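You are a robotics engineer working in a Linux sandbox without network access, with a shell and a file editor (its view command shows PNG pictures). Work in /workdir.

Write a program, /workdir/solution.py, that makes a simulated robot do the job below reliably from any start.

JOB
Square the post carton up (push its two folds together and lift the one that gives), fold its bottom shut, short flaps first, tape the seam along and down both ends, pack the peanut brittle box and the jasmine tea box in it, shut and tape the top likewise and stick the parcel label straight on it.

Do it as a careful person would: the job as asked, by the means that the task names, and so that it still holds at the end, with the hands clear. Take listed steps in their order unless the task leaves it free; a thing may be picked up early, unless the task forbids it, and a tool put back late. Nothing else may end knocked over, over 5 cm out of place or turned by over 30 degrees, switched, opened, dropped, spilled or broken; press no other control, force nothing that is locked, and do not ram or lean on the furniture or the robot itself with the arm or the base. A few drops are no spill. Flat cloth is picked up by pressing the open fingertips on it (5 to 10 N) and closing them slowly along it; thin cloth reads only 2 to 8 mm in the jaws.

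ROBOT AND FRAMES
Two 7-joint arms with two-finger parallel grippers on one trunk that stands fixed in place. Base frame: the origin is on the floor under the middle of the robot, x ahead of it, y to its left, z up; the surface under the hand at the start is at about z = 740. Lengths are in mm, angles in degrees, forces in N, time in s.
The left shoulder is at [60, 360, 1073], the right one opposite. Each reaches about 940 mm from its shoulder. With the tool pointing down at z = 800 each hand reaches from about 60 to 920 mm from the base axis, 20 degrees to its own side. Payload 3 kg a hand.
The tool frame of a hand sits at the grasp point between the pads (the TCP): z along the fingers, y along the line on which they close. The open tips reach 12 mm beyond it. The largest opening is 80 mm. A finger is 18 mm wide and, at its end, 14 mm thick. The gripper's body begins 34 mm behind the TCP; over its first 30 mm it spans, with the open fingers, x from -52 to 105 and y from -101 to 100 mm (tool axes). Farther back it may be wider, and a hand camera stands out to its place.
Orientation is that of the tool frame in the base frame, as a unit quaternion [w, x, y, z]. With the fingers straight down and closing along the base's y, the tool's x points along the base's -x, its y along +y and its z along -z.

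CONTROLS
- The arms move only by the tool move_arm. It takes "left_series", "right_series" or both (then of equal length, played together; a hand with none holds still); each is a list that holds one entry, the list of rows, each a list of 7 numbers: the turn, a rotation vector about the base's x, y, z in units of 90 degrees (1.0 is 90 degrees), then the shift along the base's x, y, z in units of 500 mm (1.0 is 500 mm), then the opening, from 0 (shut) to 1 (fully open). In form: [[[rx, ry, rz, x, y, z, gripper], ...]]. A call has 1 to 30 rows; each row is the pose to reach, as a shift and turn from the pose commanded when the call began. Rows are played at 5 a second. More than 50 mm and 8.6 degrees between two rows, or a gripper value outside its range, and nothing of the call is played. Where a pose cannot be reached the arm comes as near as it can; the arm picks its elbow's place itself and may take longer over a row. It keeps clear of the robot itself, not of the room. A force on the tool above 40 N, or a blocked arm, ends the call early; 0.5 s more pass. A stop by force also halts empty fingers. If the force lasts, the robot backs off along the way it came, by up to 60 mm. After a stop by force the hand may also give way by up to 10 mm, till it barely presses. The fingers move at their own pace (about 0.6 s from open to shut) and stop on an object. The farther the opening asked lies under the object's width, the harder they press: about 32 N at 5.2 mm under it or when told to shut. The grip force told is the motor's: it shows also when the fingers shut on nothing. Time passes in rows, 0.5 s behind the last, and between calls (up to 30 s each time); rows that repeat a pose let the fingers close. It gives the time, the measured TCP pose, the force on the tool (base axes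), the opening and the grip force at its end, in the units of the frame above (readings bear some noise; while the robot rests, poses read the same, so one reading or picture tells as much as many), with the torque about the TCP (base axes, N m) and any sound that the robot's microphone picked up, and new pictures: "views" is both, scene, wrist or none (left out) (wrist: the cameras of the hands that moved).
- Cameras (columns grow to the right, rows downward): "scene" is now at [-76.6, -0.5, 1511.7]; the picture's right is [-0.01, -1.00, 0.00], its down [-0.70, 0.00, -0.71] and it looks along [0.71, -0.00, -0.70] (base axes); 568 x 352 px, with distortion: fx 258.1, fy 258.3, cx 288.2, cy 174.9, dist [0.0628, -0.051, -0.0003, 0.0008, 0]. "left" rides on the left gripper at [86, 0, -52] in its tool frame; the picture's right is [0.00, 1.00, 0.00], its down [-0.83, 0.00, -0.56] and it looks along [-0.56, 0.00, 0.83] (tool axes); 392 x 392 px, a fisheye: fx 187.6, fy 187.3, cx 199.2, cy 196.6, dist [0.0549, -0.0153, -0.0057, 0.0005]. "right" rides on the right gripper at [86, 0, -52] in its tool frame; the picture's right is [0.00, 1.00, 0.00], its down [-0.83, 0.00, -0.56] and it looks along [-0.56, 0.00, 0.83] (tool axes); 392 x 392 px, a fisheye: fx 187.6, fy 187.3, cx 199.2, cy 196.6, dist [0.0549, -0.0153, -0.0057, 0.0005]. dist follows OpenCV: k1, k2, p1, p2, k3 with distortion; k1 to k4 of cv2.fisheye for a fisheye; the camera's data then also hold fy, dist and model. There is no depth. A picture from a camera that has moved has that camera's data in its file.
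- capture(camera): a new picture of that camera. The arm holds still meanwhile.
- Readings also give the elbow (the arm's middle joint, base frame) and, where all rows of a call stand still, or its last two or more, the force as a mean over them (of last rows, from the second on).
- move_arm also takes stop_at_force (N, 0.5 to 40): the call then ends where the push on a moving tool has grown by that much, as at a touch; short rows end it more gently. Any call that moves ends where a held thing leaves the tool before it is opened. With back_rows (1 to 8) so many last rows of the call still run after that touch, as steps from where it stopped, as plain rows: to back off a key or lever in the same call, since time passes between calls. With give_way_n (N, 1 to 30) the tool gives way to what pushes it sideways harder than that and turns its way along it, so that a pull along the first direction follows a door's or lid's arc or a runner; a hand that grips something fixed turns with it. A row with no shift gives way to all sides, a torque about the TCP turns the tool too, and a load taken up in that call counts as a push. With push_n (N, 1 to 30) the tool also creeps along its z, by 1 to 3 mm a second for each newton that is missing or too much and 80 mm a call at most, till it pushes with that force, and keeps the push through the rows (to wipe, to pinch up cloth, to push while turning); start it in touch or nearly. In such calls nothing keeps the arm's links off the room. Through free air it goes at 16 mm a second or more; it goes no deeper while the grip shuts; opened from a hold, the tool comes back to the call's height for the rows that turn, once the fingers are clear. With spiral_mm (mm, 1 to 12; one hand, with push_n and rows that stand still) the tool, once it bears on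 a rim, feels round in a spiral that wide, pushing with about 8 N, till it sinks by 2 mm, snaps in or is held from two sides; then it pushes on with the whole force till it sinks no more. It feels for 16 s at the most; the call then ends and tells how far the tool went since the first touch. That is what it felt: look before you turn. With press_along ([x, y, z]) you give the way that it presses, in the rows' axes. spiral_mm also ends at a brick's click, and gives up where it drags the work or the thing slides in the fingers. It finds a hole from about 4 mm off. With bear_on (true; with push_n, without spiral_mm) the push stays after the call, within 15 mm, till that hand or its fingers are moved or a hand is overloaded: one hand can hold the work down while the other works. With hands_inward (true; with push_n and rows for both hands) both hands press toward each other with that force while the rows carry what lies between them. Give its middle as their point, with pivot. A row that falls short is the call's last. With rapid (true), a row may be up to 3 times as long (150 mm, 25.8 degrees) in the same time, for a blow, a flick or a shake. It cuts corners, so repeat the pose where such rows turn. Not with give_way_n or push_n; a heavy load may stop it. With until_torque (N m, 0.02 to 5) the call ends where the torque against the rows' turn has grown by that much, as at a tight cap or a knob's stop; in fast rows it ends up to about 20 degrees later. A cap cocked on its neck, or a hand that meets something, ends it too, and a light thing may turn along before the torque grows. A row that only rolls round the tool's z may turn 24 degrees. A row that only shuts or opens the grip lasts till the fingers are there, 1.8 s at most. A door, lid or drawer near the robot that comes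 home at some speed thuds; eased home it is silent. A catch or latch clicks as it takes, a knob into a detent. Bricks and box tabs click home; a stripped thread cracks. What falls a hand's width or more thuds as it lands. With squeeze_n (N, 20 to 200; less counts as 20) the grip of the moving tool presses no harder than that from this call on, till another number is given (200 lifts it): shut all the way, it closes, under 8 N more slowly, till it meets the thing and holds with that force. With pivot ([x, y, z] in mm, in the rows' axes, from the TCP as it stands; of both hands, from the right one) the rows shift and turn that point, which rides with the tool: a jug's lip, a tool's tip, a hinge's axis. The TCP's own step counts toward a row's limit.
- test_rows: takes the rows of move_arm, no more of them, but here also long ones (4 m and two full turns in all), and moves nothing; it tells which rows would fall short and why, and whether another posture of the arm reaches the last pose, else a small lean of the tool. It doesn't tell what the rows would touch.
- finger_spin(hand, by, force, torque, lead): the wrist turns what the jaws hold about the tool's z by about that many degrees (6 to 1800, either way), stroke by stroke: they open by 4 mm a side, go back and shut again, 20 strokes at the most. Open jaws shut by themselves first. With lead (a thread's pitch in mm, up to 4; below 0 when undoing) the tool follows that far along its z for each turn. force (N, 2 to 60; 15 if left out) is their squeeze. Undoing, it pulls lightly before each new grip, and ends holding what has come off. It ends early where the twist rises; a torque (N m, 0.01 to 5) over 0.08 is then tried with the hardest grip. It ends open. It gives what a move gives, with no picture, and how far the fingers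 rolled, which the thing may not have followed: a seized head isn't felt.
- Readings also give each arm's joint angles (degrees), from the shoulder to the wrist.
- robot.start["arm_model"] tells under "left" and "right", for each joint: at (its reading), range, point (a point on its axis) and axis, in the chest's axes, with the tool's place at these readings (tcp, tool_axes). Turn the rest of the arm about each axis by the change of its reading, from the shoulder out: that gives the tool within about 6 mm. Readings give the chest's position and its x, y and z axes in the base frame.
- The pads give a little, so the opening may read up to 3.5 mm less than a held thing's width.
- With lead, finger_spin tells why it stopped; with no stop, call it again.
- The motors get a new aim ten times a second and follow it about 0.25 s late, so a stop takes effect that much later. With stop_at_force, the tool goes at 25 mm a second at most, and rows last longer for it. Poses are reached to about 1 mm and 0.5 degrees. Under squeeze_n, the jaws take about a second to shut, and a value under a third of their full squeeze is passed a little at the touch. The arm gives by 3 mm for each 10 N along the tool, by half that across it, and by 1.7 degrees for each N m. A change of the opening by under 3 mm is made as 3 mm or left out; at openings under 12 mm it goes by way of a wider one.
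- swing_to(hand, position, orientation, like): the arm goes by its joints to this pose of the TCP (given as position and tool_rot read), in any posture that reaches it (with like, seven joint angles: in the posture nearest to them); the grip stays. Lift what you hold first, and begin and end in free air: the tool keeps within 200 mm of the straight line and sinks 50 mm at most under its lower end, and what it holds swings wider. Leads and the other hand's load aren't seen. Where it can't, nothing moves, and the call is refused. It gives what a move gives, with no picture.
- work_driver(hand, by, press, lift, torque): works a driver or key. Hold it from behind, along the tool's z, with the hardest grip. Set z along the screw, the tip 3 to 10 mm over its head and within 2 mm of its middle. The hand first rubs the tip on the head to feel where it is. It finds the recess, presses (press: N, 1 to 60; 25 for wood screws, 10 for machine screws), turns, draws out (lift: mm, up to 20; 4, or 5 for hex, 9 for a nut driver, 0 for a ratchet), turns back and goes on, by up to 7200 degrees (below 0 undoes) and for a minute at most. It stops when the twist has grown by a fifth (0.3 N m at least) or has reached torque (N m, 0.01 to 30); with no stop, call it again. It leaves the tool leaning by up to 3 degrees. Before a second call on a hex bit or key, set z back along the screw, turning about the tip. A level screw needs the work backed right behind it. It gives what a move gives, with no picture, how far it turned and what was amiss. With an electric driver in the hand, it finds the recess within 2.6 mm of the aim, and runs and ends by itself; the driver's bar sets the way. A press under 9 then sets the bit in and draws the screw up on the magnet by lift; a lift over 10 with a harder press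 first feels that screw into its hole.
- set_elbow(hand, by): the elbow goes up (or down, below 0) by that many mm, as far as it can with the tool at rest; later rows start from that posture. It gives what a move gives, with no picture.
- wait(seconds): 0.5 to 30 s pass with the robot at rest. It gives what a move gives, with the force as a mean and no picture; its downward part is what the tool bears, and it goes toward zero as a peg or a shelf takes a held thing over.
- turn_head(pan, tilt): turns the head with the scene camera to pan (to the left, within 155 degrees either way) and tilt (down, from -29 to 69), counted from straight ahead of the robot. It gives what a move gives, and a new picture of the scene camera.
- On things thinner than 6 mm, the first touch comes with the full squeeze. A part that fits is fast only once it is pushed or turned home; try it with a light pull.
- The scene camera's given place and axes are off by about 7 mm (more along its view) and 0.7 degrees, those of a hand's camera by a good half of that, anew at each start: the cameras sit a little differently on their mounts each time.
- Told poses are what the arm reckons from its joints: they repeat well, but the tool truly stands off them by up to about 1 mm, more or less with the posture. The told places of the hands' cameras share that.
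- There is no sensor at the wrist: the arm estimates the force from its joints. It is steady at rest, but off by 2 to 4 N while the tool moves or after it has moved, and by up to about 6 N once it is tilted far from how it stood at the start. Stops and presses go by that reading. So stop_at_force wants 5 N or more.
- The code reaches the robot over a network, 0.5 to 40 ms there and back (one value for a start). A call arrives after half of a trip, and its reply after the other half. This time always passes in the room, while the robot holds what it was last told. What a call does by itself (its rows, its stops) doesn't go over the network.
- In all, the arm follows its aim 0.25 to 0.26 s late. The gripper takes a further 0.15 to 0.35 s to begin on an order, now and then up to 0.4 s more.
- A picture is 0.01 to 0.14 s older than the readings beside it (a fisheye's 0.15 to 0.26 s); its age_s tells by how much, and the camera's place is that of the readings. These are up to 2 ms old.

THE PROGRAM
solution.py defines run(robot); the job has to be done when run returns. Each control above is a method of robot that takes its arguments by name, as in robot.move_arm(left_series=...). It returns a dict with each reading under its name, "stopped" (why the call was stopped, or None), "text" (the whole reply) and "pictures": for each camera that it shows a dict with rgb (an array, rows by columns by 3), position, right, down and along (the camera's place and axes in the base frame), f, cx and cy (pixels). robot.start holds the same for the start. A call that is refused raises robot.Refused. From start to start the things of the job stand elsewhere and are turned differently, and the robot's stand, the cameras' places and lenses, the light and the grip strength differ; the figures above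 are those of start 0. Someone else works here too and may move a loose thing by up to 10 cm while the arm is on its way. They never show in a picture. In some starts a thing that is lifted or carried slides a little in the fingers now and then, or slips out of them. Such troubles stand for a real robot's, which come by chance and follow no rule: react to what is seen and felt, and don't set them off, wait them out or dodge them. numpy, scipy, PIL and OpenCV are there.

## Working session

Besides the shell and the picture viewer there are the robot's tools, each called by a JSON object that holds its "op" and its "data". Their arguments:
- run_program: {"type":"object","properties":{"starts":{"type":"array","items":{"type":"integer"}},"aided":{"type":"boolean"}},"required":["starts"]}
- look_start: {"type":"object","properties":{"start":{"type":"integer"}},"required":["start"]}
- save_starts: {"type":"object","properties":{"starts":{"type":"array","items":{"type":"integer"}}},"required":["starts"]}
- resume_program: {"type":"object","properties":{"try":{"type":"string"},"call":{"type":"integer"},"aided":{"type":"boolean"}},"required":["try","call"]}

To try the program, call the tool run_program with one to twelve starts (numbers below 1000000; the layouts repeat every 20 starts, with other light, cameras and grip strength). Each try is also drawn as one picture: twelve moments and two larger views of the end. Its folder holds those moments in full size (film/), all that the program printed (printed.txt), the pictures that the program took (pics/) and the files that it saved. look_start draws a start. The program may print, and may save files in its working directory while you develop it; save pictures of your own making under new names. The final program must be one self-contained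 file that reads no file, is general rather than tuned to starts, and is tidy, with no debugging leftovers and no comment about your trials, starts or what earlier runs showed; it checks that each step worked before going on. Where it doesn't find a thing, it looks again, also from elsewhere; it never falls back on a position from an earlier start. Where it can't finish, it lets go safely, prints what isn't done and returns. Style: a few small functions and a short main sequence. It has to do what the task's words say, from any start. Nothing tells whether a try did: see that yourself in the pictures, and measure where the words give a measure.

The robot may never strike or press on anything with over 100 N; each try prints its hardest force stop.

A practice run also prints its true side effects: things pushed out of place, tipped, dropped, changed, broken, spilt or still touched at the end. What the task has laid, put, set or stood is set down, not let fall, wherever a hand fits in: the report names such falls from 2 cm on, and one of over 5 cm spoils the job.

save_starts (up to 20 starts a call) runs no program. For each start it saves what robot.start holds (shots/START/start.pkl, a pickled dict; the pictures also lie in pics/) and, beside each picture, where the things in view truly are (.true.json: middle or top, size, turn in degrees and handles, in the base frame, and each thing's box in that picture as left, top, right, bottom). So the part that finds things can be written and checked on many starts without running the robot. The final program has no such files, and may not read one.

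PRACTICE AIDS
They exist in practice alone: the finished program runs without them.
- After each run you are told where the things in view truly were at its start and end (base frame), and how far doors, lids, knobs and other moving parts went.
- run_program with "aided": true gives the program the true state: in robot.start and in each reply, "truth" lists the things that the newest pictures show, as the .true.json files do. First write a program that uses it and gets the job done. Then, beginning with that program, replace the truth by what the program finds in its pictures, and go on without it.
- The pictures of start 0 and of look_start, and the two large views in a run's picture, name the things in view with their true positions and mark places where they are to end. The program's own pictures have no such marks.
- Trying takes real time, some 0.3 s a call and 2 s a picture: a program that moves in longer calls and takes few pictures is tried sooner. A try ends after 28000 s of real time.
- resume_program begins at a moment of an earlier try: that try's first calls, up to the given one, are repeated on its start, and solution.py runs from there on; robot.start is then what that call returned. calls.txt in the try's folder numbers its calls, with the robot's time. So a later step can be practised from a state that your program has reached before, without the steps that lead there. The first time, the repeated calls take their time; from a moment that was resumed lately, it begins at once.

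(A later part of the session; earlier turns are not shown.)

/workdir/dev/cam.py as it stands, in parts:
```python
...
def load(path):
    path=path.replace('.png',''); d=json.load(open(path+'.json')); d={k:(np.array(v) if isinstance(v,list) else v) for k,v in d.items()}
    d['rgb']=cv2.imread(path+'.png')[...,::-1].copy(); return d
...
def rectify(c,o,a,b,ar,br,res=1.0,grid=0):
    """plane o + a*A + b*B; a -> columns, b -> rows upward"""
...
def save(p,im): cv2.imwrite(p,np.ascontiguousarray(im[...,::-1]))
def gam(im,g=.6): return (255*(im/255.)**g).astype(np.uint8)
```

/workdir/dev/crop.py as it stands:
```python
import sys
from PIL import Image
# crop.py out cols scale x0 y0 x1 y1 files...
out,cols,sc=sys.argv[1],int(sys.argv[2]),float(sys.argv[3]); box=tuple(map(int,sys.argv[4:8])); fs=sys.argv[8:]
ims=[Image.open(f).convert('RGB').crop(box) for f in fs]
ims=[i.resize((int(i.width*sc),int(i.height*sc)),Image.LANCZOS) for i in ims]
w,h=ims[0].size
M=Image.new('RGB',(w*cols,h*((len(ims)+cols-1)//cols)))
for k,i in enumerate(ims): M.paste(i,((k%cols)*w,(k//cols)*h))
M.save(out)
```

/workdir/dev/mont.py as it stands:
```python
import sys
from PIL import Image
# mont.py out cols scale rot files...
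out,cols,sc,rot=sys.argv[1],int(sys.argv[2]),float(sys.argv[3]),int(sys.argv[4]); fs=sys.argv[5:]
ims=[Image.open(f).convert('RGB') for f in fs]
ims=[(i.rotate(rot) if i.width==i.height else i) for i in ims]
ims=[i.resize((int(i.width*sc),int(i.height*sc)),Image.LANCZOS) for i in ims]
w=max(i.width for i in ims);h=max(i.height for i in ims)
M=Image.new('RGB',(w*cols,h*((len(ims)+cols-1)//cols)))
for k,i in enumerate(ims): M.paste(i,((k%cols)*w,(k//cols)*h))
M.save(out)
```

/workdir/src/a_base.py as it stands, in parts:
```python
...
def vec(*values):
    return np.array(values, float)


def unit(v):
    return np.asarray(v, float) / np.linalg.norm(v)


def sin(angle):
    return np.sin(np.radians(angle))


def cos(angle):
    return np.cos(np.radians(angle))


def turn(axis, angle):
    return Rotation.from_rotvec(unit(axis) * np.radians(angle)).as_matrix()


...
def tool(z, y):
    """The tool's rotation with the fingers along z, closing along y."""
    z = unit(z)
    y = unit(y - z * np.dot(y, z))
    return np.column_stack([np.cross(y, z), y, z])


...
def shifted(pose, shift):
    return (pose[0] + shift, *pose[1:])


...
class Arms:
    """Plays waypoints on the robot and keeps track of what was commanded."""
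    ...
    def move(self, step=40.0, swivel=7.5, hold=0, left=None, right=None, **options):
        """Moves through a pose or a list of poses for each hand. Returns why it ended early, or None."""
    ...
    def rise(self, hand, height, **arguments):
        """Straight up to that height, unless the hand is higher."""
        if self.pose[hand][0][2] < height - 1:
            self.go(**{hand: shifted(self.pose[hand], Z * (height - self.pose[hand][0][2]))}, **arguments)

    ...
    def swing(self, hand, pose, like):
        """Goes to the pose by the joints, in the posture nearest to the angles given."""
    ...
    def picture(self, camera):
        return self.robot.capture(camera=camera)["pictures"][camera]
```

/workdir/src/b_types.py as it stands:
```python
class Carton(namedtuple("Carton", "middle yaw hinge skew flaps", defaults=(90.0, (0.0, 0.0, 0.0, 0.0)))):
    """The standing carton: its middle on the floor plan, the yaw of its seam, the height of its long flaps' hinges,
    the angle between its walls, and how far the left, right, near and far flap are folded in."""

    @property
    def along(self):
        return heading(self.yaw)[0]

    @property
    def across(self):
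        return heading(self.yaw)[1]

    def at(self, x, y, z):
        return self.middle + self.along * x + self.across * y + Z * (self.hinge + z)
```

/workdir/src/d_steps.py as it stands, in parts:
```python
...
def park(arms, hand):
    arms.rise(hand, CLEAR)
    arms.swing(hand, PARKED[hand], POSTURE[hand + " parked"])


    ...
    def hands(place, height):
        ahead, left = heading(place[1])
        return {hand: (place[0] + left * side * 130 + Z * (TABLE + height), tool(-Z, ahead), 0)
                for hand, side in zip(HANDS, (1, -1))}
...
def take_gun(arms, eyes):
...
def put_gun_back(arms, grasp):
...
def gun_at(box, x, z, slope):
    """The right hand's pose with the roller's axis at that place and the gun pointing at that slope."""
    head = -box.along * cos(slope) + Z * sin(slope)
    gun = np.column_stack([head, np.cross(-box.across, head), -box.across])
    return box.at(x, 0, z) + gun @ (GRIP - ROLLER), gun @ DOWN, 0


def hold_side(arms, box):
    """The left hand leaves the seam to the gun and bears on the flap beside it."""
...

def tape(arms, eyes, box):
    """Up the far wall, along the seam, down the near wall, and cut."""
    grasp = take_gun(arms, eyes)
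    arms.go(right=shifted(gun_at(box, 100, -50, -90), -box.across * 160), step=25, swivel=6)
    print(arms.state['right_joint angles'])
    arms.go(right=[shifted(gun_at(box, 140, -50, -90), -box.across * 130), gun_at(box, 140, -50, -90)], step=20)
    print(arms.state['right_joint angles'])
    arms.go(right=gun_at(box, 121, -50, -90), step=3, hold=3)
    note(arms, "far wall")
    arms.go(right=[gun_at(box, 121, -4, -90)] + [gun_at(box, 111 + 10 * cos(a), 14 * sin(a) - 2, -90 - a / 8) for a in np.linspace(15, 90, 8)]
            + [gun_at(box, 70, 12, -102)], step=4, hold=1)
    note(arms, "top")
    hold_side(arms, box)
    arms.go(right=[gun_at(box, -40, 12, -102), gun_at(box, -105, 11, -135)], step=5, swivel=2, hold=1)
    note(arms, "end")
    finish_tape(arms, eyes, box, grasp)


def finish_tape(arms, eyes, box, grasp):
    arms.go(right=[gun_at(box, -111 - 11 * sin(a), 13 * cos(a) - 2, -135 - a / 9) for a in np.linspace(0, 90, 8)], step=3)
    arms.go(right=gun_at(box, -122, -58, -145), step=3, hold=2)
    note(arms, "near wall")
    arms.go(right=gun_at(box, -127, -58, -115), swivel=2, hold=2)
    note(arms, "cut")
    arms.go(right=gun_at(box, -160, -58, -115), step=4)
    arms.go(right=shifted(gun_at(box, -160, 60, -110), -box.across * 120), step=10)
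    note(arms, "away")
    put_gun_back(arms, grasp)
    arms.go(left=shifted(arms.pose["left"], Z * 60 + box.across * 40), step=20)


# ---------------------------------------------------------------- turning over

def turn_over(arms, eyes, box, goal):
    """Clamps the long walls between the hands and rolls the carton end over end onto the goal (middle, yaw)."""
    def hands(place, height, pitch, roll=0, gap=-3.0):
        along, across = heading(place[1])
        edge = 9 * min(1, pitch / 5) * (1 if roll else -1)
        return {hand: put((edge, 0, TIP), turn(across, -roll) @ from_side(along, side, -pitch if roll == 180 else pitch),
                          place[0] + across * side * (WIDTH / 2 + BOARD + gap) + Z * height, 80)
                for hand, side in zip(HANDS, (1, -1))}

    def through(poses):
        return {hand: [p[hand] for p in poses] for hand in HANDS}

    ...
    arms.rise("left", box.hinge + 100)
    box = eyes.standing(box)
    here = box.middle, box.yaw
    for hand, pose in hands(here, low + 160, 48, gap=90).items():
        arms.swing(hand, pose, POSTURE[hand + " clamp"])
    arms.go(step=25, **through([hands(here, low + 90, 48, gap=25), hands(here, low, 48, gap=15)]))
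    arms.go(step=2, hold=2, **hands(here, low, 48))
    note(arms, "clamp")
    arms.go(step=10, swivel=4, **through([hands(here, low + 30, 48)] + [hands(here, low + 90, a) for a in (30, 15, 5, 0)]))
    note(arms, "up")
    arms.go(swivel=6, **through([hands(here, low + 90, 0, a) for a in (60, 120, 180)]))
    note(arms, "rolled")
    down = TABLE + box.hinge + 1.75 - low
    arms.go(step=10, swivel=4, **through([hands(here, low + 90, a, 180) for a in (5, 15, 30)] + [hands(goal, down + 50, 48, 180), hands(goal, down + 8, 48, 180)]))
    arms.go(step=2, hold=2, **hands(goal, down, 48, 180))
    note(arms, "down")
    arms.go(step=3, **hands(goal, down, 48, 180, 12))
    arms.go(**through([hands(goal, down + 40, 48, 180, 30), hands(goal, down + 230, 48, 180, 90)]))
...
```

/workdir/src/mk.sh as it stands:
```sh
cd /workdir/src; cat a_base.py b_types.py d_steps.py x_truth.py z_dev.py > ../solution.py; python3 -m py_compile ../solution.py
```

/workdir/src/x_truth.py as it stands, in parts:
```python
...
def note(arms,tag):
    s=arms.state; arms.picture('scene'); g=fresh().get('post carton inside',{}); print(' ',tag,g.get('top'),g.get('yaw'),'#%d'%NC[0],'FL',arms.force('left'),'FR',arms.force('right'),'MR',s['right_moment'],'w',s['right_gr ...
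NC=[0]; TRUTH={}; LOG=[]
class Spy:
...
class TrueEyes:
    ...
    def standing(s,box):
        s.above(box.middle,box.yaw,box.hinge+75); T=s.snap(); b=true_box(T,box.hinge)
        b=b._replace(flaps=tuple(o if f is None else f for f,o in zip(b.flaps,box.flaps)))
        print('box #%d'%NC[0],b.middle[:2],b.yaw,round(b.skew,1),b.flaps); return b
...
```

View /tmp/m.png

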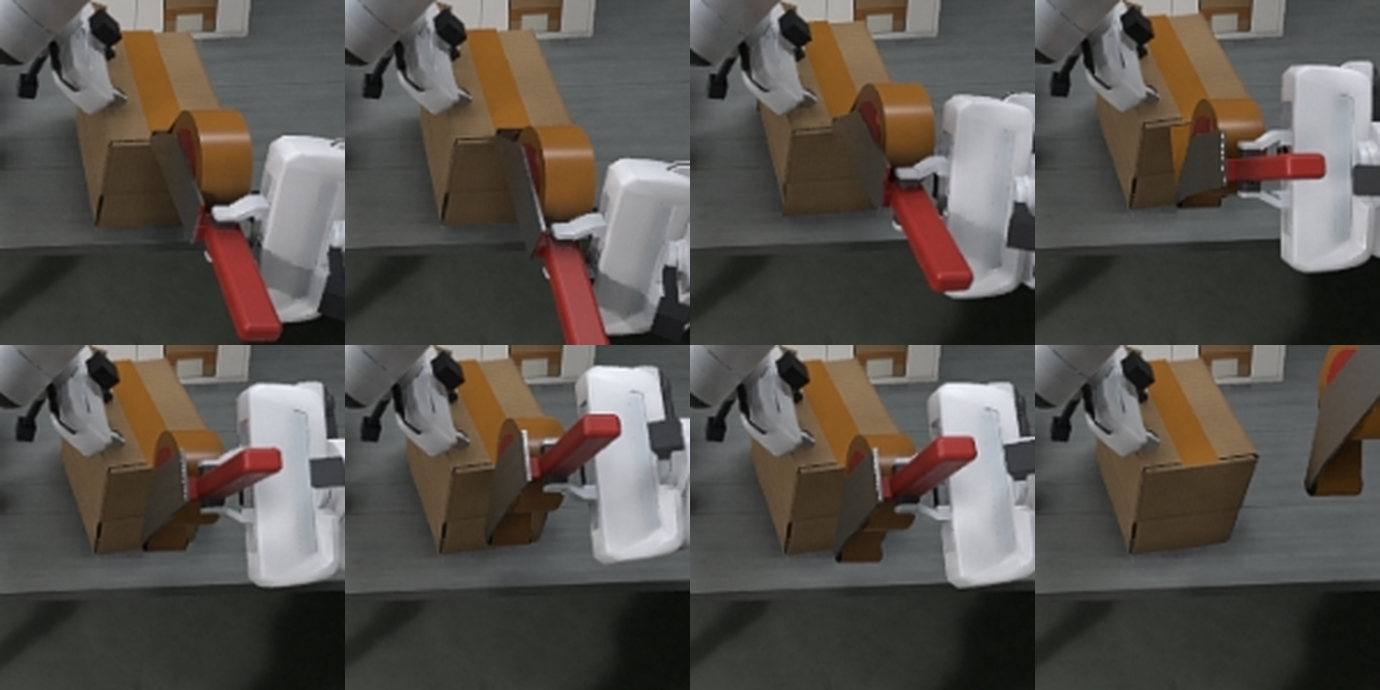

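```bash
cd /workdir; cat > src/z_dev.py <<'EOF'
def look_pose(target, along, dist, y):
    C=tool(along,y); R=C@tool(unit([-.5624,0,.8269]),Y).T
    return target-unit(along)*dist-R@vec(86,0,-52),R,80
def run(robot):
    arms=Arms(Spy(robot)); G=turn(Z,10); c=vec(651,-636,769)
    P=lambda u,v,z=0: c+G@vec(u,v,z)
    for t,a,d in((P(125,-35),-Z,175),(P(95,-30),-Z,175),(P(125,-35),G@vec(.5,0,-1),175),(P(125,-35),G@vec(0,-.6,-1),190),(P(125,-35),G@vec(0,.6,-1),190)):
        p=look_pose(t,a,d,G@Y); print(arms.move(right=p,hold=3),p[0]); arms.picture('right')
EOF
sh src/mk.sh
```

```text
(no output)
```

{"op": "resume_program", "data": {"try": "044_start39", "call": 104}}

```text
start 39: the program ran to its end; ended at 223 s after 10 calls; force stops 0; side effects: pc carton back bottom is still touched; pc carton front bottom is still touched; picture: runs/046_start39/film.png
truly, at the start (base frame, mm): post carton middle [642.0, -225.0, 742.0], turned -90.0 degrees; peanut brittle box middle [614.0, 32.0, 758.0], turned -96.0 degrees; post carton inside top [597.0, -225.0, 818.0], turned -90.0 degrees; jasmine tea box middle [525.0, 179.0, 760.0], turned 162.0 degrees; parcel label middle [717.0, 30.0, 815.0], turned -90.0 degrees; label feeder middle [743.0, 30.0, 777.0], turned -90.0 degrees; post carton back bottom flap middle [553.0, -375.0, 751.0], turned to 0.0 degrees (shut 90.0, open 0.0); post carton back wall middle [642.0, -375.0, 751.0], turned to 178.0 degrees (shut 90.0, open 0.0); post carton back top flap middle [731.0, -375.0, 751.0], turned to 0.0 degrees (shut 90.0, open 0.0); post carton front bottom flap middle [553.0, -225.0, 742.0], turned to 0.0 degrees (shut 90.0, open 0.0); post carton left bottom flap middle [557.0, -190.0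, 748.0], turned to 0.0 degrees (shut 90.0, open 0.0); post carton left wall middle [642.0, -190.0, 748.0], turned to 2.0 degrees (shut 90.0, open 0.0); post carton front top flap middle [731.0, -225.0, 742.0], turned to 0.0 degrees (shut 90.0, open 0.0); post carton left top flap middle [727.0, -190.0, 748.0], turned to 0.0 degrees (shut 90.0, open 0.0); red tape gun middle [651.0, -636.0, 769.0], turned 10.0 degrees
truly, at the end (base frame, mm): post carton middle [569.0, -316.0, 866.0], turned -1.0 degrees; peanut brittle box middle [614.0, 32.0, 758.0], turned -96.0 degrees; post carton inside top [570.0, -240.0, 911.0], turned -1.0 degrees; jasmine tea box middle [525.0, 179.0, 760.0], turned 162.0 degrees; parcel label middle [717.0, 30.0, 815.0], turned -90.0 degrees; post carton left bottom flap middle [497.0, -238.0, 913.0], turned to 90.0 degrees (shut 90.0, open 0.0); post carton left wall middle [459.0, -237.0, 866.0], turned to 89.9 degrees (shut 90.0, open 0.0); post carton front bottom flap middle [570.0, -278.0, 917.0], turned to 90.3 degrees (shut 90.0, open 0.0); post carton back bottom flap middle [571.0, -201.0, 917.0], turned to 90.3 degrees (shut 90.0, open 0.0); post carton back wall middle [572.0, -163.0, 866.0], turned to 90.1 degrees (shut 90.0, open 0.0); red tape gun middle [651.0, -636.0, 769.0], turned 10.0 degrees; post carton left top flap middle [459.0, -237.0, 781.0], turned to 0.0 degrees (shut 90.0, open 0.0); post carton front top flap middle [569.0, -315.0, 778.0], turned to 1.4 degrees (shut 90.0, open 0.0); post carton back top flap middle [572.0, -163.0, 778.0], turned to 0.5 degrees (shut 90.0, open 0.0); leaflet middle [991.0, -300.0, 873.0], turned -90.0 degrees; label feeder middle [743.0, 30.0, 777.0], turned -90.0 degrees
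truly, parts that move: post carton back bottom flap turns from 90 (shut) to 0 (open) degrees: 0 at the start, -2.1 to 90.3 on the way, 90.3 at the end; post carton back wall turns from 90 (shut) to 0 (open) degrees: 178 at the start, 47.2 to 178 on the way, 90.1 at the end; post carton back top flap turns from 90 (shut) to 0 (open) degrees: 0 at the start, -0.7 to 2.9 on the way, 0.5 at the end; post carton front bottom flap turns from 90 (shut) to 0 (open) degrees: 0 at the start, -1.5 to 90.3 on the way, 90.3 at the end; post carton left bottom flap turns from 90 (shut) to 0 (open) degrees: 0 at the start, 0 to 120.7 on the way, 90 at the end; post carton left wall turns from 90 (shut) to 0 (open) degrees: 2 at the start, 2 to 132.8 on the way, 89.9 at the end; post carton front top flap turns from 90 (shut) to 0 (open) degrees: 0 at the start, 0 to 2.3 on the way, 1.4 at the end; post carton left top flap turns from 90 (shut) to 0 (open) degrees: 0 at the start, 0 to 0 on the way, 0 at the end
row 9 (row 9: the arm is stretched; short by 5.0 mm and 1.0 degrees) [ 821.4 -641.5  852.6]
row 1 (row 1: the arm is stretched; short by 33.0 mm and 7.0 degrees) [ 791.  -641.8  852.6]
None [ 780.2 -648.8  862.5]
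row 2 (row 2: the arm is stretched; short by 10.0 mm and 6.0 degrees) [ 812.6 -591.5  853.6]
row 1 (row 1: the arm is stretched; short by 12.0 mm and 7.0 degrees) [ 830.2 -691.5  853.6]
```

```bash
cd /workdir; ls runs/046_start39/pics/*.png; cat > /tmp/g.py <<'EOF'
import sys; sys.path.insert(0,'/workdir/dev')
from cam import *
import glob
fs=sorted(glob.glob('/workdir/runs/046_start39/pics/*right.png'))[-5:]
a=np.radians(10); u=np.array([np.cos(a),np.sin(a),0]); v=np.array([-np.sin(a),np.cos(a),0])
ims=[gam(rectify(load(f),np.array([651,-636,z]),u,v,(50,180),(-80,30),.27,10),.6) for f,z in zip(fs[:2]+fs[:1]+fs[2:],(793,793,742,769,769,769))]
save('/tmp/m.png',np.vstack([np.hstack(ims[:3]),np.hstack(ims[3:])]))
EOF
python3 /tmp/g.py
```

```text
runs/046_start39/pics/132_right.png
runs/046_start39/pics/134_right.png
runs/046_start39/pics/137_right.png
runs/046_start39/pics/139_right.png
runs/046_start39/pics/141_right.png
runs/046_start39/pics/143_right.png
```

View /tmp/m.png

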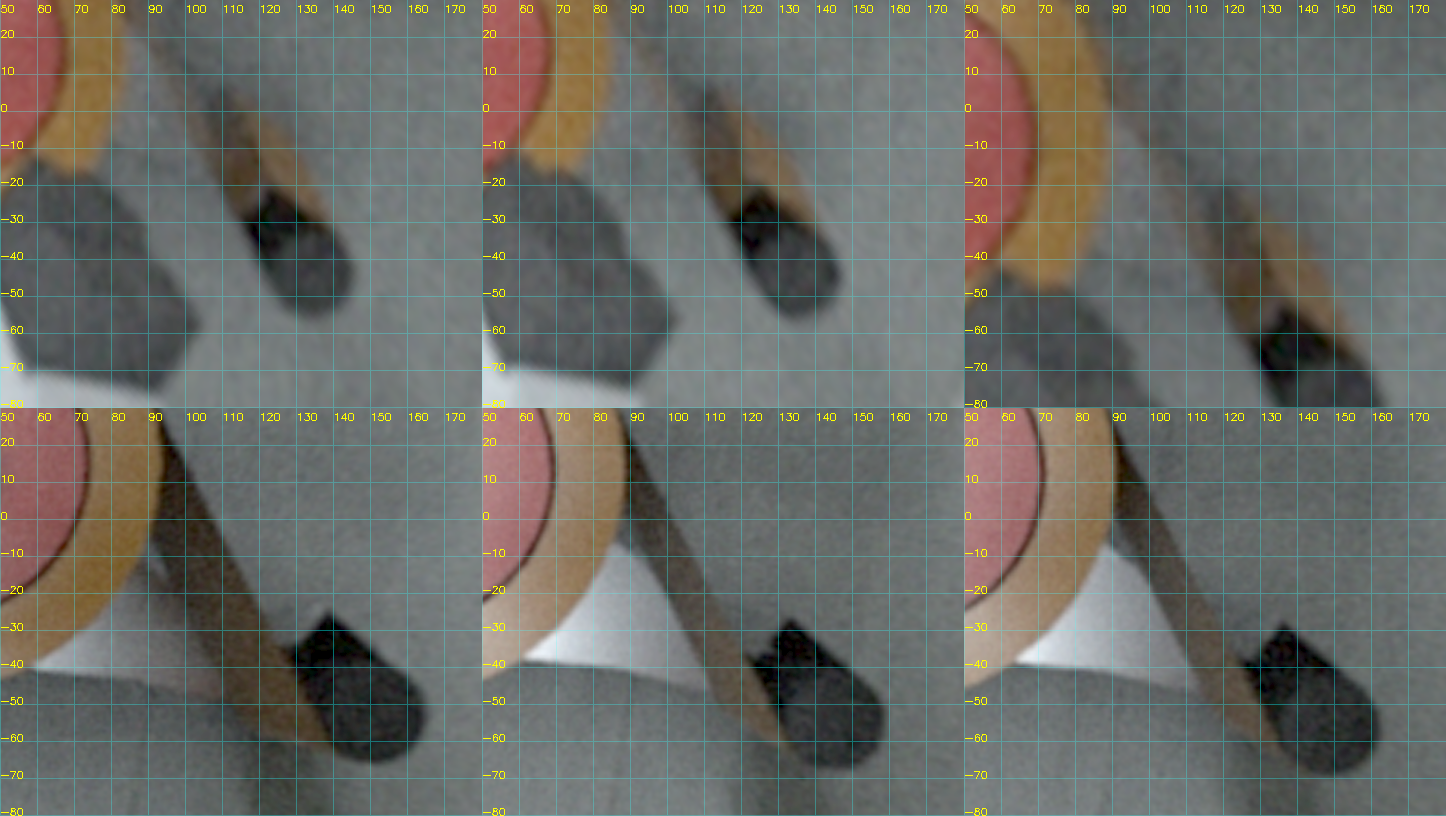

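```bash
cd /workdir; cat > src/z_dev.py <<'EOF'
def run(robot):
    arms=Arms(Spy(robot)); eyes=TrueEyes(arms)
    box=Carton(vec(570.5,-240,0),-1.,917.)
    def go(tag,**k):
        r=arms.move(**k); note(arms,tag); arms.picture('left'); print('   ',arms.state['right_joint angles'][3],r or '')
    S=-147
    go('b',right=[gun_at(box, -113 - 14 * sin(a), 12 * cos(a) +1, -135+(S+135)*a/90) for a in np.linspace(0, 90, 8)]+[gun_at(box,-128,-8,S)], step=3,hold=2)
    for x in (-124,-121,-118): go(x,right=gun_at(box,x,-8,S),step=2,hold=2)
    go('c',right=gun_at(box,-118,-30,S),step=3,hold=2)
    go('d',right=gun_at(box,-118,-58,S),step=3,hold=2)
    for s in (-140,-133,-126): go(s,right=gun_at(box,-121,-58,s),swivel=2,hold=2)
    go('e',right=gun_at(box,-150,-58,-126),step=3,hold=1)
    arms.go(right=shifted(gun_at(box, -160, 60, -110), -box.across * 120), step=10); note(arms,'f')
EOF
sh src/mk.sh
```

```text
(no output)
```

{"op": "resume_program", "data": {"try": "044_start39", "call": 125, "aided": true}}

```text
start 39: the program ran to its end; ended at 302 s after 32 calls; force stops 0; side effects: pc carton back bottom is still touched; pc gun is still touched; picture: runs/047_start39/film.png
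truly, at the start (base frame, mm): post carton middle [642.0, -225.0, 742.0], turned -90.0 degrees; peanut brittle box middle [614.0, 32.0, 758.0], turned -96.0 degrees; post carton inside top [597.0, -225.0, 818.0], turned -90.0 degrees; jasmine tea box middle [525.0, 179.0, 760.0], turned 162.0 degrees; parcel label middle [717.0, 30.0, 815.0], turned -90.0 degrees; label feeder middle [743.0, 30.0, 777.0], turned -90.0 degrees; post carton back bottom flap middle [553.0, -375.0, 751.0], turned to 0.0 degrees (shut 90.0, open 0.0); post carton back wall middle [642.0, -375.0, 751.0], turned to 178.0 degrees (shut 90.0, open 0.0); post carton back top flap middle [731.0, -375.0, 751.0], turned to 0.0 degrees (shut 90.0, open 0.0); post carton front bottom flap middle [553.0, -225.0, 742.0], turned to 0.0 degrees (shut 90.0, open 0.0); post carton left bottom flap middle [557.0, -190.0, 748.0], turned to 0.0 degrees (shut 90.0, open 0.0); post carton left wall middle [642.0, -190.0, 748.0], turned to 2.0 degrees (shut 90.0, open 0.0); post carton front top flap middle [731.0, -225.0, 742.0], turned to 0.0 degrees (shut 90.0, open 0.0); post carton left top flap middle [727.0, -190.0, 748.0], turned to 0.0 degrees (shut 90.0, open 0.0); red tape gun middle [651.0, -636.0, 769.0], turned 10.0 degrees
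truly, at the end (base frame, mm): peanut brittle box middle [614.0, 32.0, 758.0], turned -96.0 degrees; post carton inside top [573.0, -238.0, 911.0], turned -1.0 degrees; jasmine tea box middle [525.0, 179.0, 760.0], turned 162.0 degrees; parcel label middle [717.0, 30.0, 815.0], turned -90.0 degrees; post carton back bottom flap middle [574.0, -200.0, 917.0], turned to 90.3 degrees (shut 90.0, open 0.0); post carton back wall middle [574.0, -161.0, 866.0], turned to 90.1 degrees (shut 90.0, open 0.0); red tape gun middle [408.0, -357.0, 1125.0], turned -2.0 degrees; post carton front bottom flap middle [573.0, -277.0, 917.0], turned to 90.2 degrees (shut 90.0, open 0.0); post carton left bottom flap middle [499.0, -237.0, 913.0], turned to 90.0 degrees (shut 90.0, open 0.0); post carton left wall middle [461.0, -237.0, 866.0], turned to 89.9 degrees (shut 90.0, open 0.0); post carton back top flap middle [574.0, -163.0, 778.0], turned to 1.5 degrees (shut 90.0, open 0.0); post carton left top flap middle [461.0, -237.0, 781.0], turned to 0.0 degrees (shut 90.0, open 0.0); label feeder middle [743.0, 30.0, 777.0], turned -90.0 degrees; leaflet middle [991.0, -300.0, 873.0], turned -90.0 degrees
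truly, parts that move: post carton back bottom flap turns from 90 (shut) to 0 (open) degrees: 0 at the start, 0 to 90.3 on the way, 90.3 at the end; post carton back wall turns from 90 (shut) to 0 (open) degrees: 178 at the start, 90.1 to 178 on the way, 90.1 at the end; post carton back top flap turns from 90 (shut) to 0 (open) degrees: 0 at the start, 0 to 1.5 on the way, 1.5 at the end; post carton front bottom flap turns from 90 (shut) to 0 (open) degrees: 0 at the start, 0 to 90.3 on the way, 90.2 at the end; post carton left bottom flap turns from 90 (shut) to 0 (open) degrees: 0 at the start, 0 to 90 on the way, 90 at the end; post carton left wall turns from 90 (shut) to 0 (open) degrees: 2 at the start, 2 to 89.9 on the way, 89.9 at the end; post carton front top flap turns from 90 (shut) to 0 (open) degrees: 0 at the start, 0 to 0 on the way, 0 at the end; post carton left top flap turns from 90 (shut) to 0 (open) degrees: 0 at the start, 0 to 0 on the way, 0 at the end
  b [570.0, -239.0, 911.0] -1.0 #2 FL [ 0.3 -0.6 24.1] FR [ 0.6  2.4 -1.3] MR [-0.27, 0.48, -0.05] w 21.8
    172.8 
  -124 [570.0, -239.0, 911.0] -1.0 #5 FL [ 0.1 -0.5 24.2] FR [-2.8  2.4 -1.2] MR [-0.21, 0.82, -0.11] w 21.8
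    172.2 
  -121 [570.0, -239.0, 911.0] -1.0 #8 FL [-0.2  0.3 24.1] FR [-2.4  3.  -3. ] MR [-0.2, 0.92, -0.02] w 22.3
    171.7 
  -118 [570.0, -239.0, 911.0] -1.0 #11 FL [-0.2  0.4 24. ] FR [-5.3  2.5 -2. ] MR [-0.23, 1.02, -0.19] w 22.5
    171.3 
  c [570.0, -239.0, 911.0] -1.0 #14 FL [-0.2  0.4 24. ] FR [-3.3  3.5 -1.5] MR [-0.14, 0.89, -0.05] w 22.5
    170.7 
  d [570.0, -239.0, 911.0] -1.0 #17 FL [-1.  -0.1 24.3] FR [-4.8  3.2 -2.3] MR [-0.17, 0.99, -0.33] w 22.5
    169.6 
  -140 [570.0, -239.0, 911.0] -1.0 #20 FL [-0.8  0.1 24.4] FR [-1.3  2.8 -4.3] MR [-0.12, 0.7, -0.25] w 22.5
    167.6 
  -133 [570.0, -239.0, 911.0] -1.0 #23 FL [-0.3  0.1 24.2] FR [-2.7  2.8 -2.8] MR [-0.03, 0.63, -0.25] w 22.5
    165.2 
  -126 [573.0, -238.0, 911.0] -1.0 #26 FL [-0.2  0.2 23.8] FR [-10.6   2.2   2.9] MR [-0.19, 1.01, -0.15] w 22.5
    162.6 
  e [573.0, -238.0, 911.0] -1.0 #29 FL [-0.3  0.1 24.9] FR [ 0.5  2.7 -2.3] MR [-0.02, 0.26, -0.03] w 22.5
    167.2 
  f [573.0, -238.0, 911.0] -1.0 #32 FL [ 0.3  0.2 24.1] FR [ 0.6  3.2 -2.2] MR [-0.05, 0.2, -0.04] w 22.3
```

```bash
cd /workdir; P=$(ls runs/047_start39/pics/*scene.png | tail -11); python3 dev/crop.py /tmp/m.png 4 3 300 150 420 240 $P
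```

```text
(no output)
```

View /tmp/m.png

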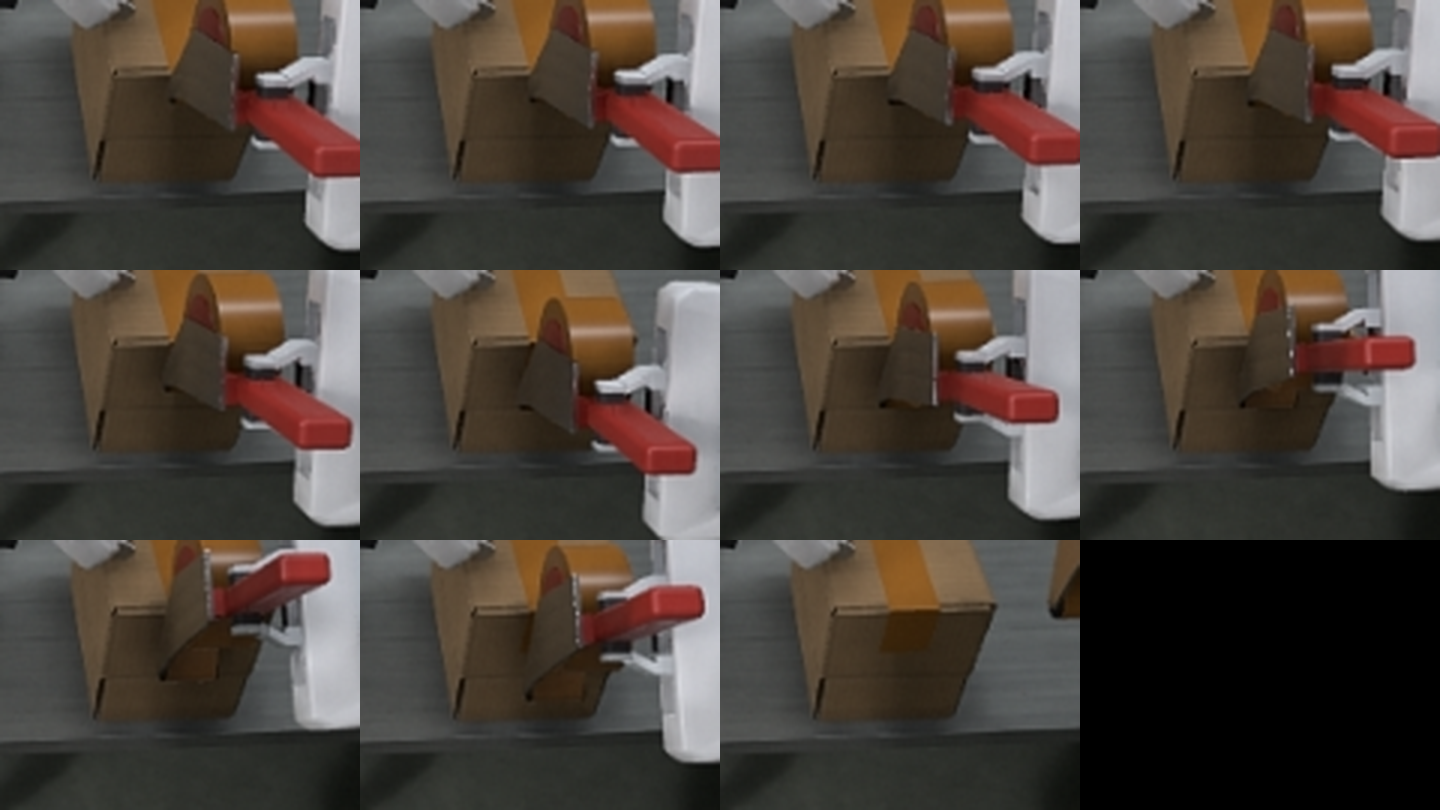

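```bash
cd /workdir; python3 - <<'EOF'
s=open('src/d_steps.py').read()
a=s.index("def tape(arms"); b=s.index("# ---------------------------------------------------------------- turning over")
s=s[:a]+'''def tape(arms, eyes, box):
    """Up the far wall, along the seam, down the near wall, and cut. The gun gives sideways, so the roller's path
    lies inside the carton's outline, except round the near corner, where it would jam."""
    grasp = take_gun(arms, eyes)
    arms.go(right=shifted(gun_at(box, 100, -52, -100), -box.across * 160), step=25, swivel=6)
    arms.go(right=[shifted(gun_at(box, 138, -52, -100), -box.across * 130), gun_at(box, 138, -52, -100)], step=20)
    arms.go(right=gun_at(box, 115, -52, -100), step=3, hold=3)
    note(arms, "far wall")
    arms.go(right=[gun_at(box, 115, -4, -100), gun_at(box, 114, 5, -101), gun_at(box, 109, 10, -104), gun_at(box, 100, 10.5, -109),
                   gun_at(box, 70, 9, -118)], step=4, swivel=2, hold=1)
    note(arms, "top")
    hold_side(arms, box)
    arms.go(right=[gun_at(box, 0, 6, -130), gun_at(box, -95, 5, -137), gun_at(box, -108, 8, -139)], step=5, swivel=2, hold=1)
    note(arms, "end")
    arms.go(right=[gun_at(box, -113 - 14 * sin(a), 12 * cos(a) + 1, -140 - a / 13) for a in np.linspace(15, 90, 6)]
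            + [gun_at(box, -128, -8, -147), gun_at(box, -117, -9, -147)], step=3, hold=2)
    note(arms, "corner")
    arms.go(right=gun_at(box, -117, -58, -147), step=3, hold=1)
    note(arms, "near wall")
    print(arms.move(right=[gun_at(box, -121, -58, -138), gun_at(box, -123, -58, -112)], swivel=1, stop_at_force=6))
    print(np.degrees(np.arctan2(*(-arms.pose["right"][1][:, 0] @ np.array([Z, -box.along]).T))))
    note(arms, "cut")
    arms.go(right=shifted(arms.pose["right"], -box.along * 30), step=4)
    arms.go(right=[shifted(gun_at(box, -150, -30, -115), -box.across * 140)], step=20, swivel=5)
    note(arms, "away")
    put_gun_back(arms, grasp)
    arms.go(left=shifted(arms.pose["left"], Z * 60 + box.across * 40), step=20)


'''+s[b:]
s=s.replace("roll=0, gap=-3.0)","roll=0, gap=-7.0)")
s=s.replace("""    arms.go(step=10, swivel=4, **through([hands(here, low + 30, 48)] + [hands(here, low + 90, a) for a in (30, 15, 5, 0)]))
""","""    arms.go(step=5, hold=1, **hands(here, low + 30, 48))
    note(arms, "lift")
    arms.go(step=10, swivel=4, **through([hands(here, low + 90, a) for a in (30, 15, 5, 0)]))
""")
open('src/d_steps.py','w').write(s)
EOF
cat > src/z_dev.py <<'EOF'
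def look_far(arms,box):
    arms.rise('right',1060); R=tool(box.along*sin(40)-Z*cos(40),-box.across)
    arms.swing('right',(box.at(185,0,100),R,80),[0,20,10,100,0,100,-170]); arms.picture('right')
def run(robot):
    arms=Arms(Spy(robot)); eyes=TrueEyes(arms)
    box=Carton(vec(570.5,-240.3,0),-1.,917.)
    try:
        tape(arms,eyes,box); look_far(arms,box); park(arms,'right')
        box=turn_over(arms,eyes,box,(vec(590,-220,0),-3.)); eyes.standing(box)
    except (Failed,robot.Refused) as e: print('FAILED #%d'%NC[0],e); arms.picture('scene')
EOF
sh src/mk.sh
```

```text
(no output)
```

{"op": "resume_program", "data": {"try": "044_start39", "call": 104, "aided": true}}

```text
start 39: the program crashed; ended at 216 s after 1 calls; force stops 0; side effects: pc carton back bottom is still touched; pc carton front bottom is still touched; picture: runs/048_start39/film.png
truly, at the start (base frame, mm): post carton middle [642.0, -225.0, 742.0], turned -90.0 degrees; peanut brittle box middle [614.0, 32.0, 758.0], turned -96.0 degrees; post carton inside top [597.0, -225.0, 818.0], turned -90.0 degrees; jasmine tea box middle [525.0, 179.0, 760.0], turned 162.0 degrees; parcel label middle [717.0, 30.0, 815.0], turned -90.0 degrees; label feeder middle [743.0, 30.0, 777.0], turned -90.0 degrees; post carton back bottom flap middle [553.0, -375.0, 751.0], turned to 0.0 degrees (shut 90.0, open 0.0); post carton back wall middle [642.0, -375.0, 751.0], turned to 178.0 degrees (shut 90.0, open 0.0); post carton back top flap middle [731.0, -375.0, 751.0], turned to 0.0 degrees (shut 90.0, open 0.0); post carton front bottom flap middle [553.0, -225.0, 742.0], turned to 0.0 degrees (shut 90.0, open 0.0); post carton left bottom flap middle [557.0, -190.0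, 748.0], turned to 0.0 degrees (shut 90.0, open 0.0); post carton left wall middle [642.0, -190.0, 748.0], turned to 2.0 degrees (shut 90.0, open 0.0); post carton front top flap middle [731.0, -225.0, 742.0], turned to 0.0 degrees (shut 90.0, open 0.0); post carton left top flap middle [727.0, -190.0, 748.0], turned to 0.0 degrees (shut 90.0, open 0.0); red tape gun middle [651.0, -636.0, 769.0], turned 10.0 degrees
truly, at the end (base frame, mm): post carton middle [569.0, -316.0, 866.0], turned -1.0 degrees; peanut brittle box middle [614.0, 32.0, 758.0], turned -96.0 degrees; post carton inside top [570.0, -240.0, 911.0], turned -1.0 degrees; jasmine tea box middle [525.0, 179.0, 760.0], turned 162.0 degrees; parcel label middle [717.0, 30.0, 815.0], turned -90.0 degrees; post carton left bottom flap middle [497.0, -238.0, 913.0], turned to 90.0 degrees (shut 90.0, open 0.0); post carton left wall middle [459.0, -237.0, 866.0], turned to 89.9 degrees (shut 90.0, open 0.0); post carton front bottom flap middle [570.0, -278.0, 917.0], turned to 90.3 degrees (shut 90.0, open 0.0); post carton back bottom flap middle [571.0, -201.0, 917.0], turned to 90.3 degrees (shut 90.0, open 0.0); post carton back wall middle [572.0, -163.0, 866.0], turned to 90.1 degrees (shut 90.0, open 0.0); post carton left top flap middle [459.0, -237.0, 781.0], turned to 0.0 degrees (shut 90.0, open 0.0); post carton right bottom flap middle [644.0, -241.0, 913.0], turned to 90.0 degrees (shut 90.0, open 0.0); label feeder middle [743.0, 30.0, 777.0], turned -90.0 degrees
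truly, parts that move: post carton back bottom flap turns from 90 (shut) to 0 (open) degrees: 0 at the start, 0 to 90.3 on the way, 90.3 at the end; post carton back wall turns from 90 (shut) to 0 (open) degrees: 178 at the start, 90.1 to 178 on the way, 90.1 at the end; post carton back top flap turns from 90 (shut) to 0 (open) degrees: 0 at the start, 0 to 0 on the way, 0 at the end; post carton front bottom flap turns from 90 (shut) to 0 (open) degrees: 0 at the start, 0 to 90.3 on the way, 90.3 at the end; post carton left bottom flap turns from 90 (shut) to 0 (open) degrees: 0 at the start, 0 to 90 on the way, 90 at the end; post carton left wall turns from 90 (shut) to 0 (open) degrees: 2 at the start, 2 to 89.9 on the way, 89.9 at the end; post carton front top flap turns from 90 (shut) to 0 (open) degrees: 0 at the start, 0 to 0 on the way, 0 at the end; post carton left top flap turns from 90 (shut) to 0 (open) degrees: 0 at the start, 0 to 0 on the way, 0 at the end
Traceback (most recent call last):
  File "solution.py", line 590, in run
    tape(arms,eyes,box); look_far(arms,box); park(arms,'right')
    ~~~~^^^^^^^^^^^^^^^
  File "solution.py", line 471, in tape
    grasp = take_gun(arms, eyes)
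  File "solution.py", line 428, in take_gun
    centre, yaw = eyes.gun()
                  ~~~~~~~~^^
  File "solution.py", line 582, in gun
    s.arms.picture('scene'); g=TRUTH['red tape gun']; return vec(*g['centre']),g['yaw']
                               ~~~~~^^^^^^^^^^^^^^^^
KeyError: 'red tape gun'
```

```bash
cd /workdir; sed -i "s/^    box=Carton(vec(570.5/    TRUTH.setdefault('red tape gun',dict(centre=[651,-636,769],yaw=10))\n&/" src/z_dev.py; sh src/mk.sh; grep -c "" solution.py
```

```text
593
```

{"op": "resume_program", "data": {"try": "044_start39", "call": 104, "aided": true}}

```text
start 39: the program ran to its end; ended at 342 s after 56 calls; force stops 1, the hardest at 45 N; side effects: pc carton back bottom is still touched; pc carton front bottom is still touched; picture: runs/049_start39/film.png
truly, at the start (base frame, mm): post carton middle [642.0, -225.0, 742.0], turned -90.0 degrees; peanut brittle box middle [614.0, 32.0, 758.0], turned -96.0 degrees; post carton inside top [597.0, -225.0, 818.0], turned -90.0 degrees; jasmine tea box middle [525.0, 179.0, 760.0], turned 162.0 degrees; parcel label middle [717.0, 30.0, 815.0], turned -90.0 degrees; label feeder middle [743.0, 30.0, 777.0], turned -90.0 degrees; post carton back bottom flap middle [553.0, -375.0, 751.0], turned to 0.0 degrees (shut 90.0, open 0.0); post carton back wall middle [642.0, -375.0, 751.0], turned to 178.0 degrees (shut 90.0, open 0.0); post carton back top flap middle [731.0, -375.0, 751.0], turned to 0.0 degrees (shut 90.0, open 0.0); post carton front bottom flap middle [553.0, -225.0, 742.0], turned to 0.0 degrees (shut 90.0, open 0.0); post carton left bottom flap middle [557.0, -190.0, 748.0], turned to 0.0 degrees (shut 90.0, open 0.0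); post carton left wall middle [642.0, -190.0, 748.0], turned to 2.0 degrees (shut 90.0, open 0.0); post carton front top flap middle [731.0, -225.0, 742.0], turned to 0.0 degrees (shut 90.0, open 0.0); post carton left top flap middle [727.0, -190.0, 748.0], turned to 0.0 degrees (shut 90.0, open 0.0); red tape gun middle [651.0, -636.0, 769.0], turned 10.0 degrees
truly, at the end (base frame, mm): post carton middle [560.0, -317.0, 866.0], turned -9.0 degrees; peanut brittle box middle [614.0, 32.0, 758.0], turned -96.0 degrees; post carton inside top [572.0, -241.0, 911.0], turned -9.0 degrees; jasmine tea box middle [525.0, 179.0, 760.0], turned 162.0 degrees; post carton front bottom flap middle [566.0, -279.0, 917.0], turned to 90.2 degrees (shut 90.0, open 0.0); post carton back bottom flap middle [579.0, -203.0, 917.0], turned to 90.2 degrees (shut 90.0, open 0.0); post carton back wall middle [585.0, -165.0, 866.0], turned to 90.1 degrees (shut 90.0, open 0.0); post carton left bottom flap middle [500.0, -229.0, 913.0], turned to 89.9 degrees (shut 90.0, open 0.0); post carton left wall middle [462.0, -222.0, 866.0], turned to 89.9 degrees (shut 90.0, open 0.0); post carton back top flap middle [585.0, -165.0, 778.0], turned to 0.3 degrees (shut 90.0, open 0.0); post carton left top flap middle [462.0, -222.0, 781.0], turned to 0.0 degrees (shut 90.0, open 0.0); label feeder middle [743.0, 30.0, 777.0], turned -90.0 degrees; red tape gun middle [654.0, -636.0, 769.0], turned 10.0 degrees; leaflet middle [991.0, -300.0, 873.0], turned -90.0 degrees
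truly, parts that move: post carton back bottom flap turns from 90 (shut) to 0 (open) degrees: 0 at the start, 0 to 90.3 on the way, 90.2 at the end; post carton back wall turns from 90 (shut) to 0 (open) degrees: 178 at the start, 90.1 to 178 on the way, 90.1 at the end; post carton back top flap turns from 90 (shut) to 0 (open) degrees: 0 at the start, 0 to 1 on the way, 0.3 at the end; post carton front bottom flap turns from 90 (shut) to 0 (open) degrees: 0 at the start, 0 to 90.3 on the way, 90.2 at the end; post carton left bottom flap turns from 90 (shut) to 0 (open) degrees: 0 at the start, 0 to 90 on the way, 89.9 at the end; post carton left wall turns from 90 (shut) to 0 (open) degrees: 2 at the start, 2 to 89.9 on the way, 89.9 at the end; post carton front top flap turns from 90 (shut) to 0 (open) degrees: 0 at the start, 0 to 0 on the way, 0 at the end; post carton left top flap turns from 90 (shut) to 0 (open) degrees: 0 at the start, 0 to 0 on the way, 0 at the end
  far wall [570.0, -240.0, 911.0] -1.0 #9 FL [ 1.1  3.2 22. ] FR [ 4.6  2.5 -1.2] MR [-0.16, -0.77, -0.34] w 22.1
  top [570.0, -240.0, 911.0] -1.0 #12 FL [ 0.3  2.7 22. ] FR [0.  2.7 6.4] MR [-0.22, -0.47, -0.33] w 22.1
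  end [570.0, -239.0, 911.0] -1.0 #21 FL [ 0.2 -1.  24.5] FR [0.2 2.4 1.9] MR [-0.11, -0.36, -0.22] w 22.3
  corner [570.0, -239.0, 911.0] -1.0 #23 FL [-0.4 -1.  23.5] FR [-4.6  5.5 -3. ] MR [-0.21, 1.0, -0.14] w 22.5
  near wall [570.0, -239.0, 911.0] -1.0 #25 FL [-0.2 -1.2 23.5] FR [-4.8  3.5 -3.4] MR [-0.13, 1.0, -0.27] w 22.7
stopped in row 16 (right hand): the force on the tool changed by as much as was asked; the commanded pose now lies on the row's line, as far along as the tool got
-132.01725666824362
  cut [570.0, -239.0, 911.0] -1.0 #27 FL [ 0.2 -0.6 23.5] FR [-2.6  2.3 -1.3] MR [-0.2, 0.39, -0.36] w 22.7
  away [570.0, -239.0, 911.0] -1.0 #30 FL [ 0.9 -1.2 24. ] FR [-0.4  1.9 -3.1] MR [-0.25, 0.44, -0.27] w 22.5
box #45 [ 570.5 -237.3] -1.0 89.9 (90.3, 90.2, 90.0, 90.0)
  clamp [570.0, -238.0, 911.0] -1.0 #50 FL [ 0.2 13.5  0.9] FR [ -0.2 -13.1   1. ] MR [-0.03, -0.06, 0.11] w 79.8
  lift [570.0, -238.0, 911.0] -1.0 #52 FL [ 0.6 14.3  0.9] FR [ -0.8 -14.3   1.9] MR [-0.07, -0.15, 0.19] w 79.8
  up [566.0, -239.0, 911.0] -10.0 #54 FL [ 2.6 -1.8  2.2] FR [-0.1  3.   1.7] MR [-0.17, 0.1, -0.19] w 79.8
FAILED #55 stopped in row 8 (right hand): the force on the tool passed its limit at 45 N (the readings are from after the stop); the commanded pose is now the measured one
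```

```bash
cd /workdir; ls runs/049_start39/pics/*.png | sed 's/.*\///' | tr '\n' ' '; P=$(ls runs/049_start39/pics/*scene.png | tail -6); python3 dev/crop.py /tmp/a.png 3 2.4 270 70 460 250 $P; python3 dev/mont.py /tmp/b.png 2 1.1 0 $(ls runs/049_start39/pics/*right.png | tail -2); python3 -c "
from PIL import Image
a=Image.open('/tmp/a.png');b=Image.open('/tmp/b.png');M=Image.new('RGB',(a.width,a.height+b.height));M.paste(a,(0,0));M.paste(b,(0,a.height));M.save('/tmp/m.png')"
```

```text
133_right.png 134_scene.png 143_scene.png 146_scene.png 156_scene.png 158_scene.png 160_scene.png 162_scene.png 165_scene.png 175_right.png 180_scene.png 181_right.png 186_scene.png 188_scene.png 190_scene.png 192_scene.png 
```

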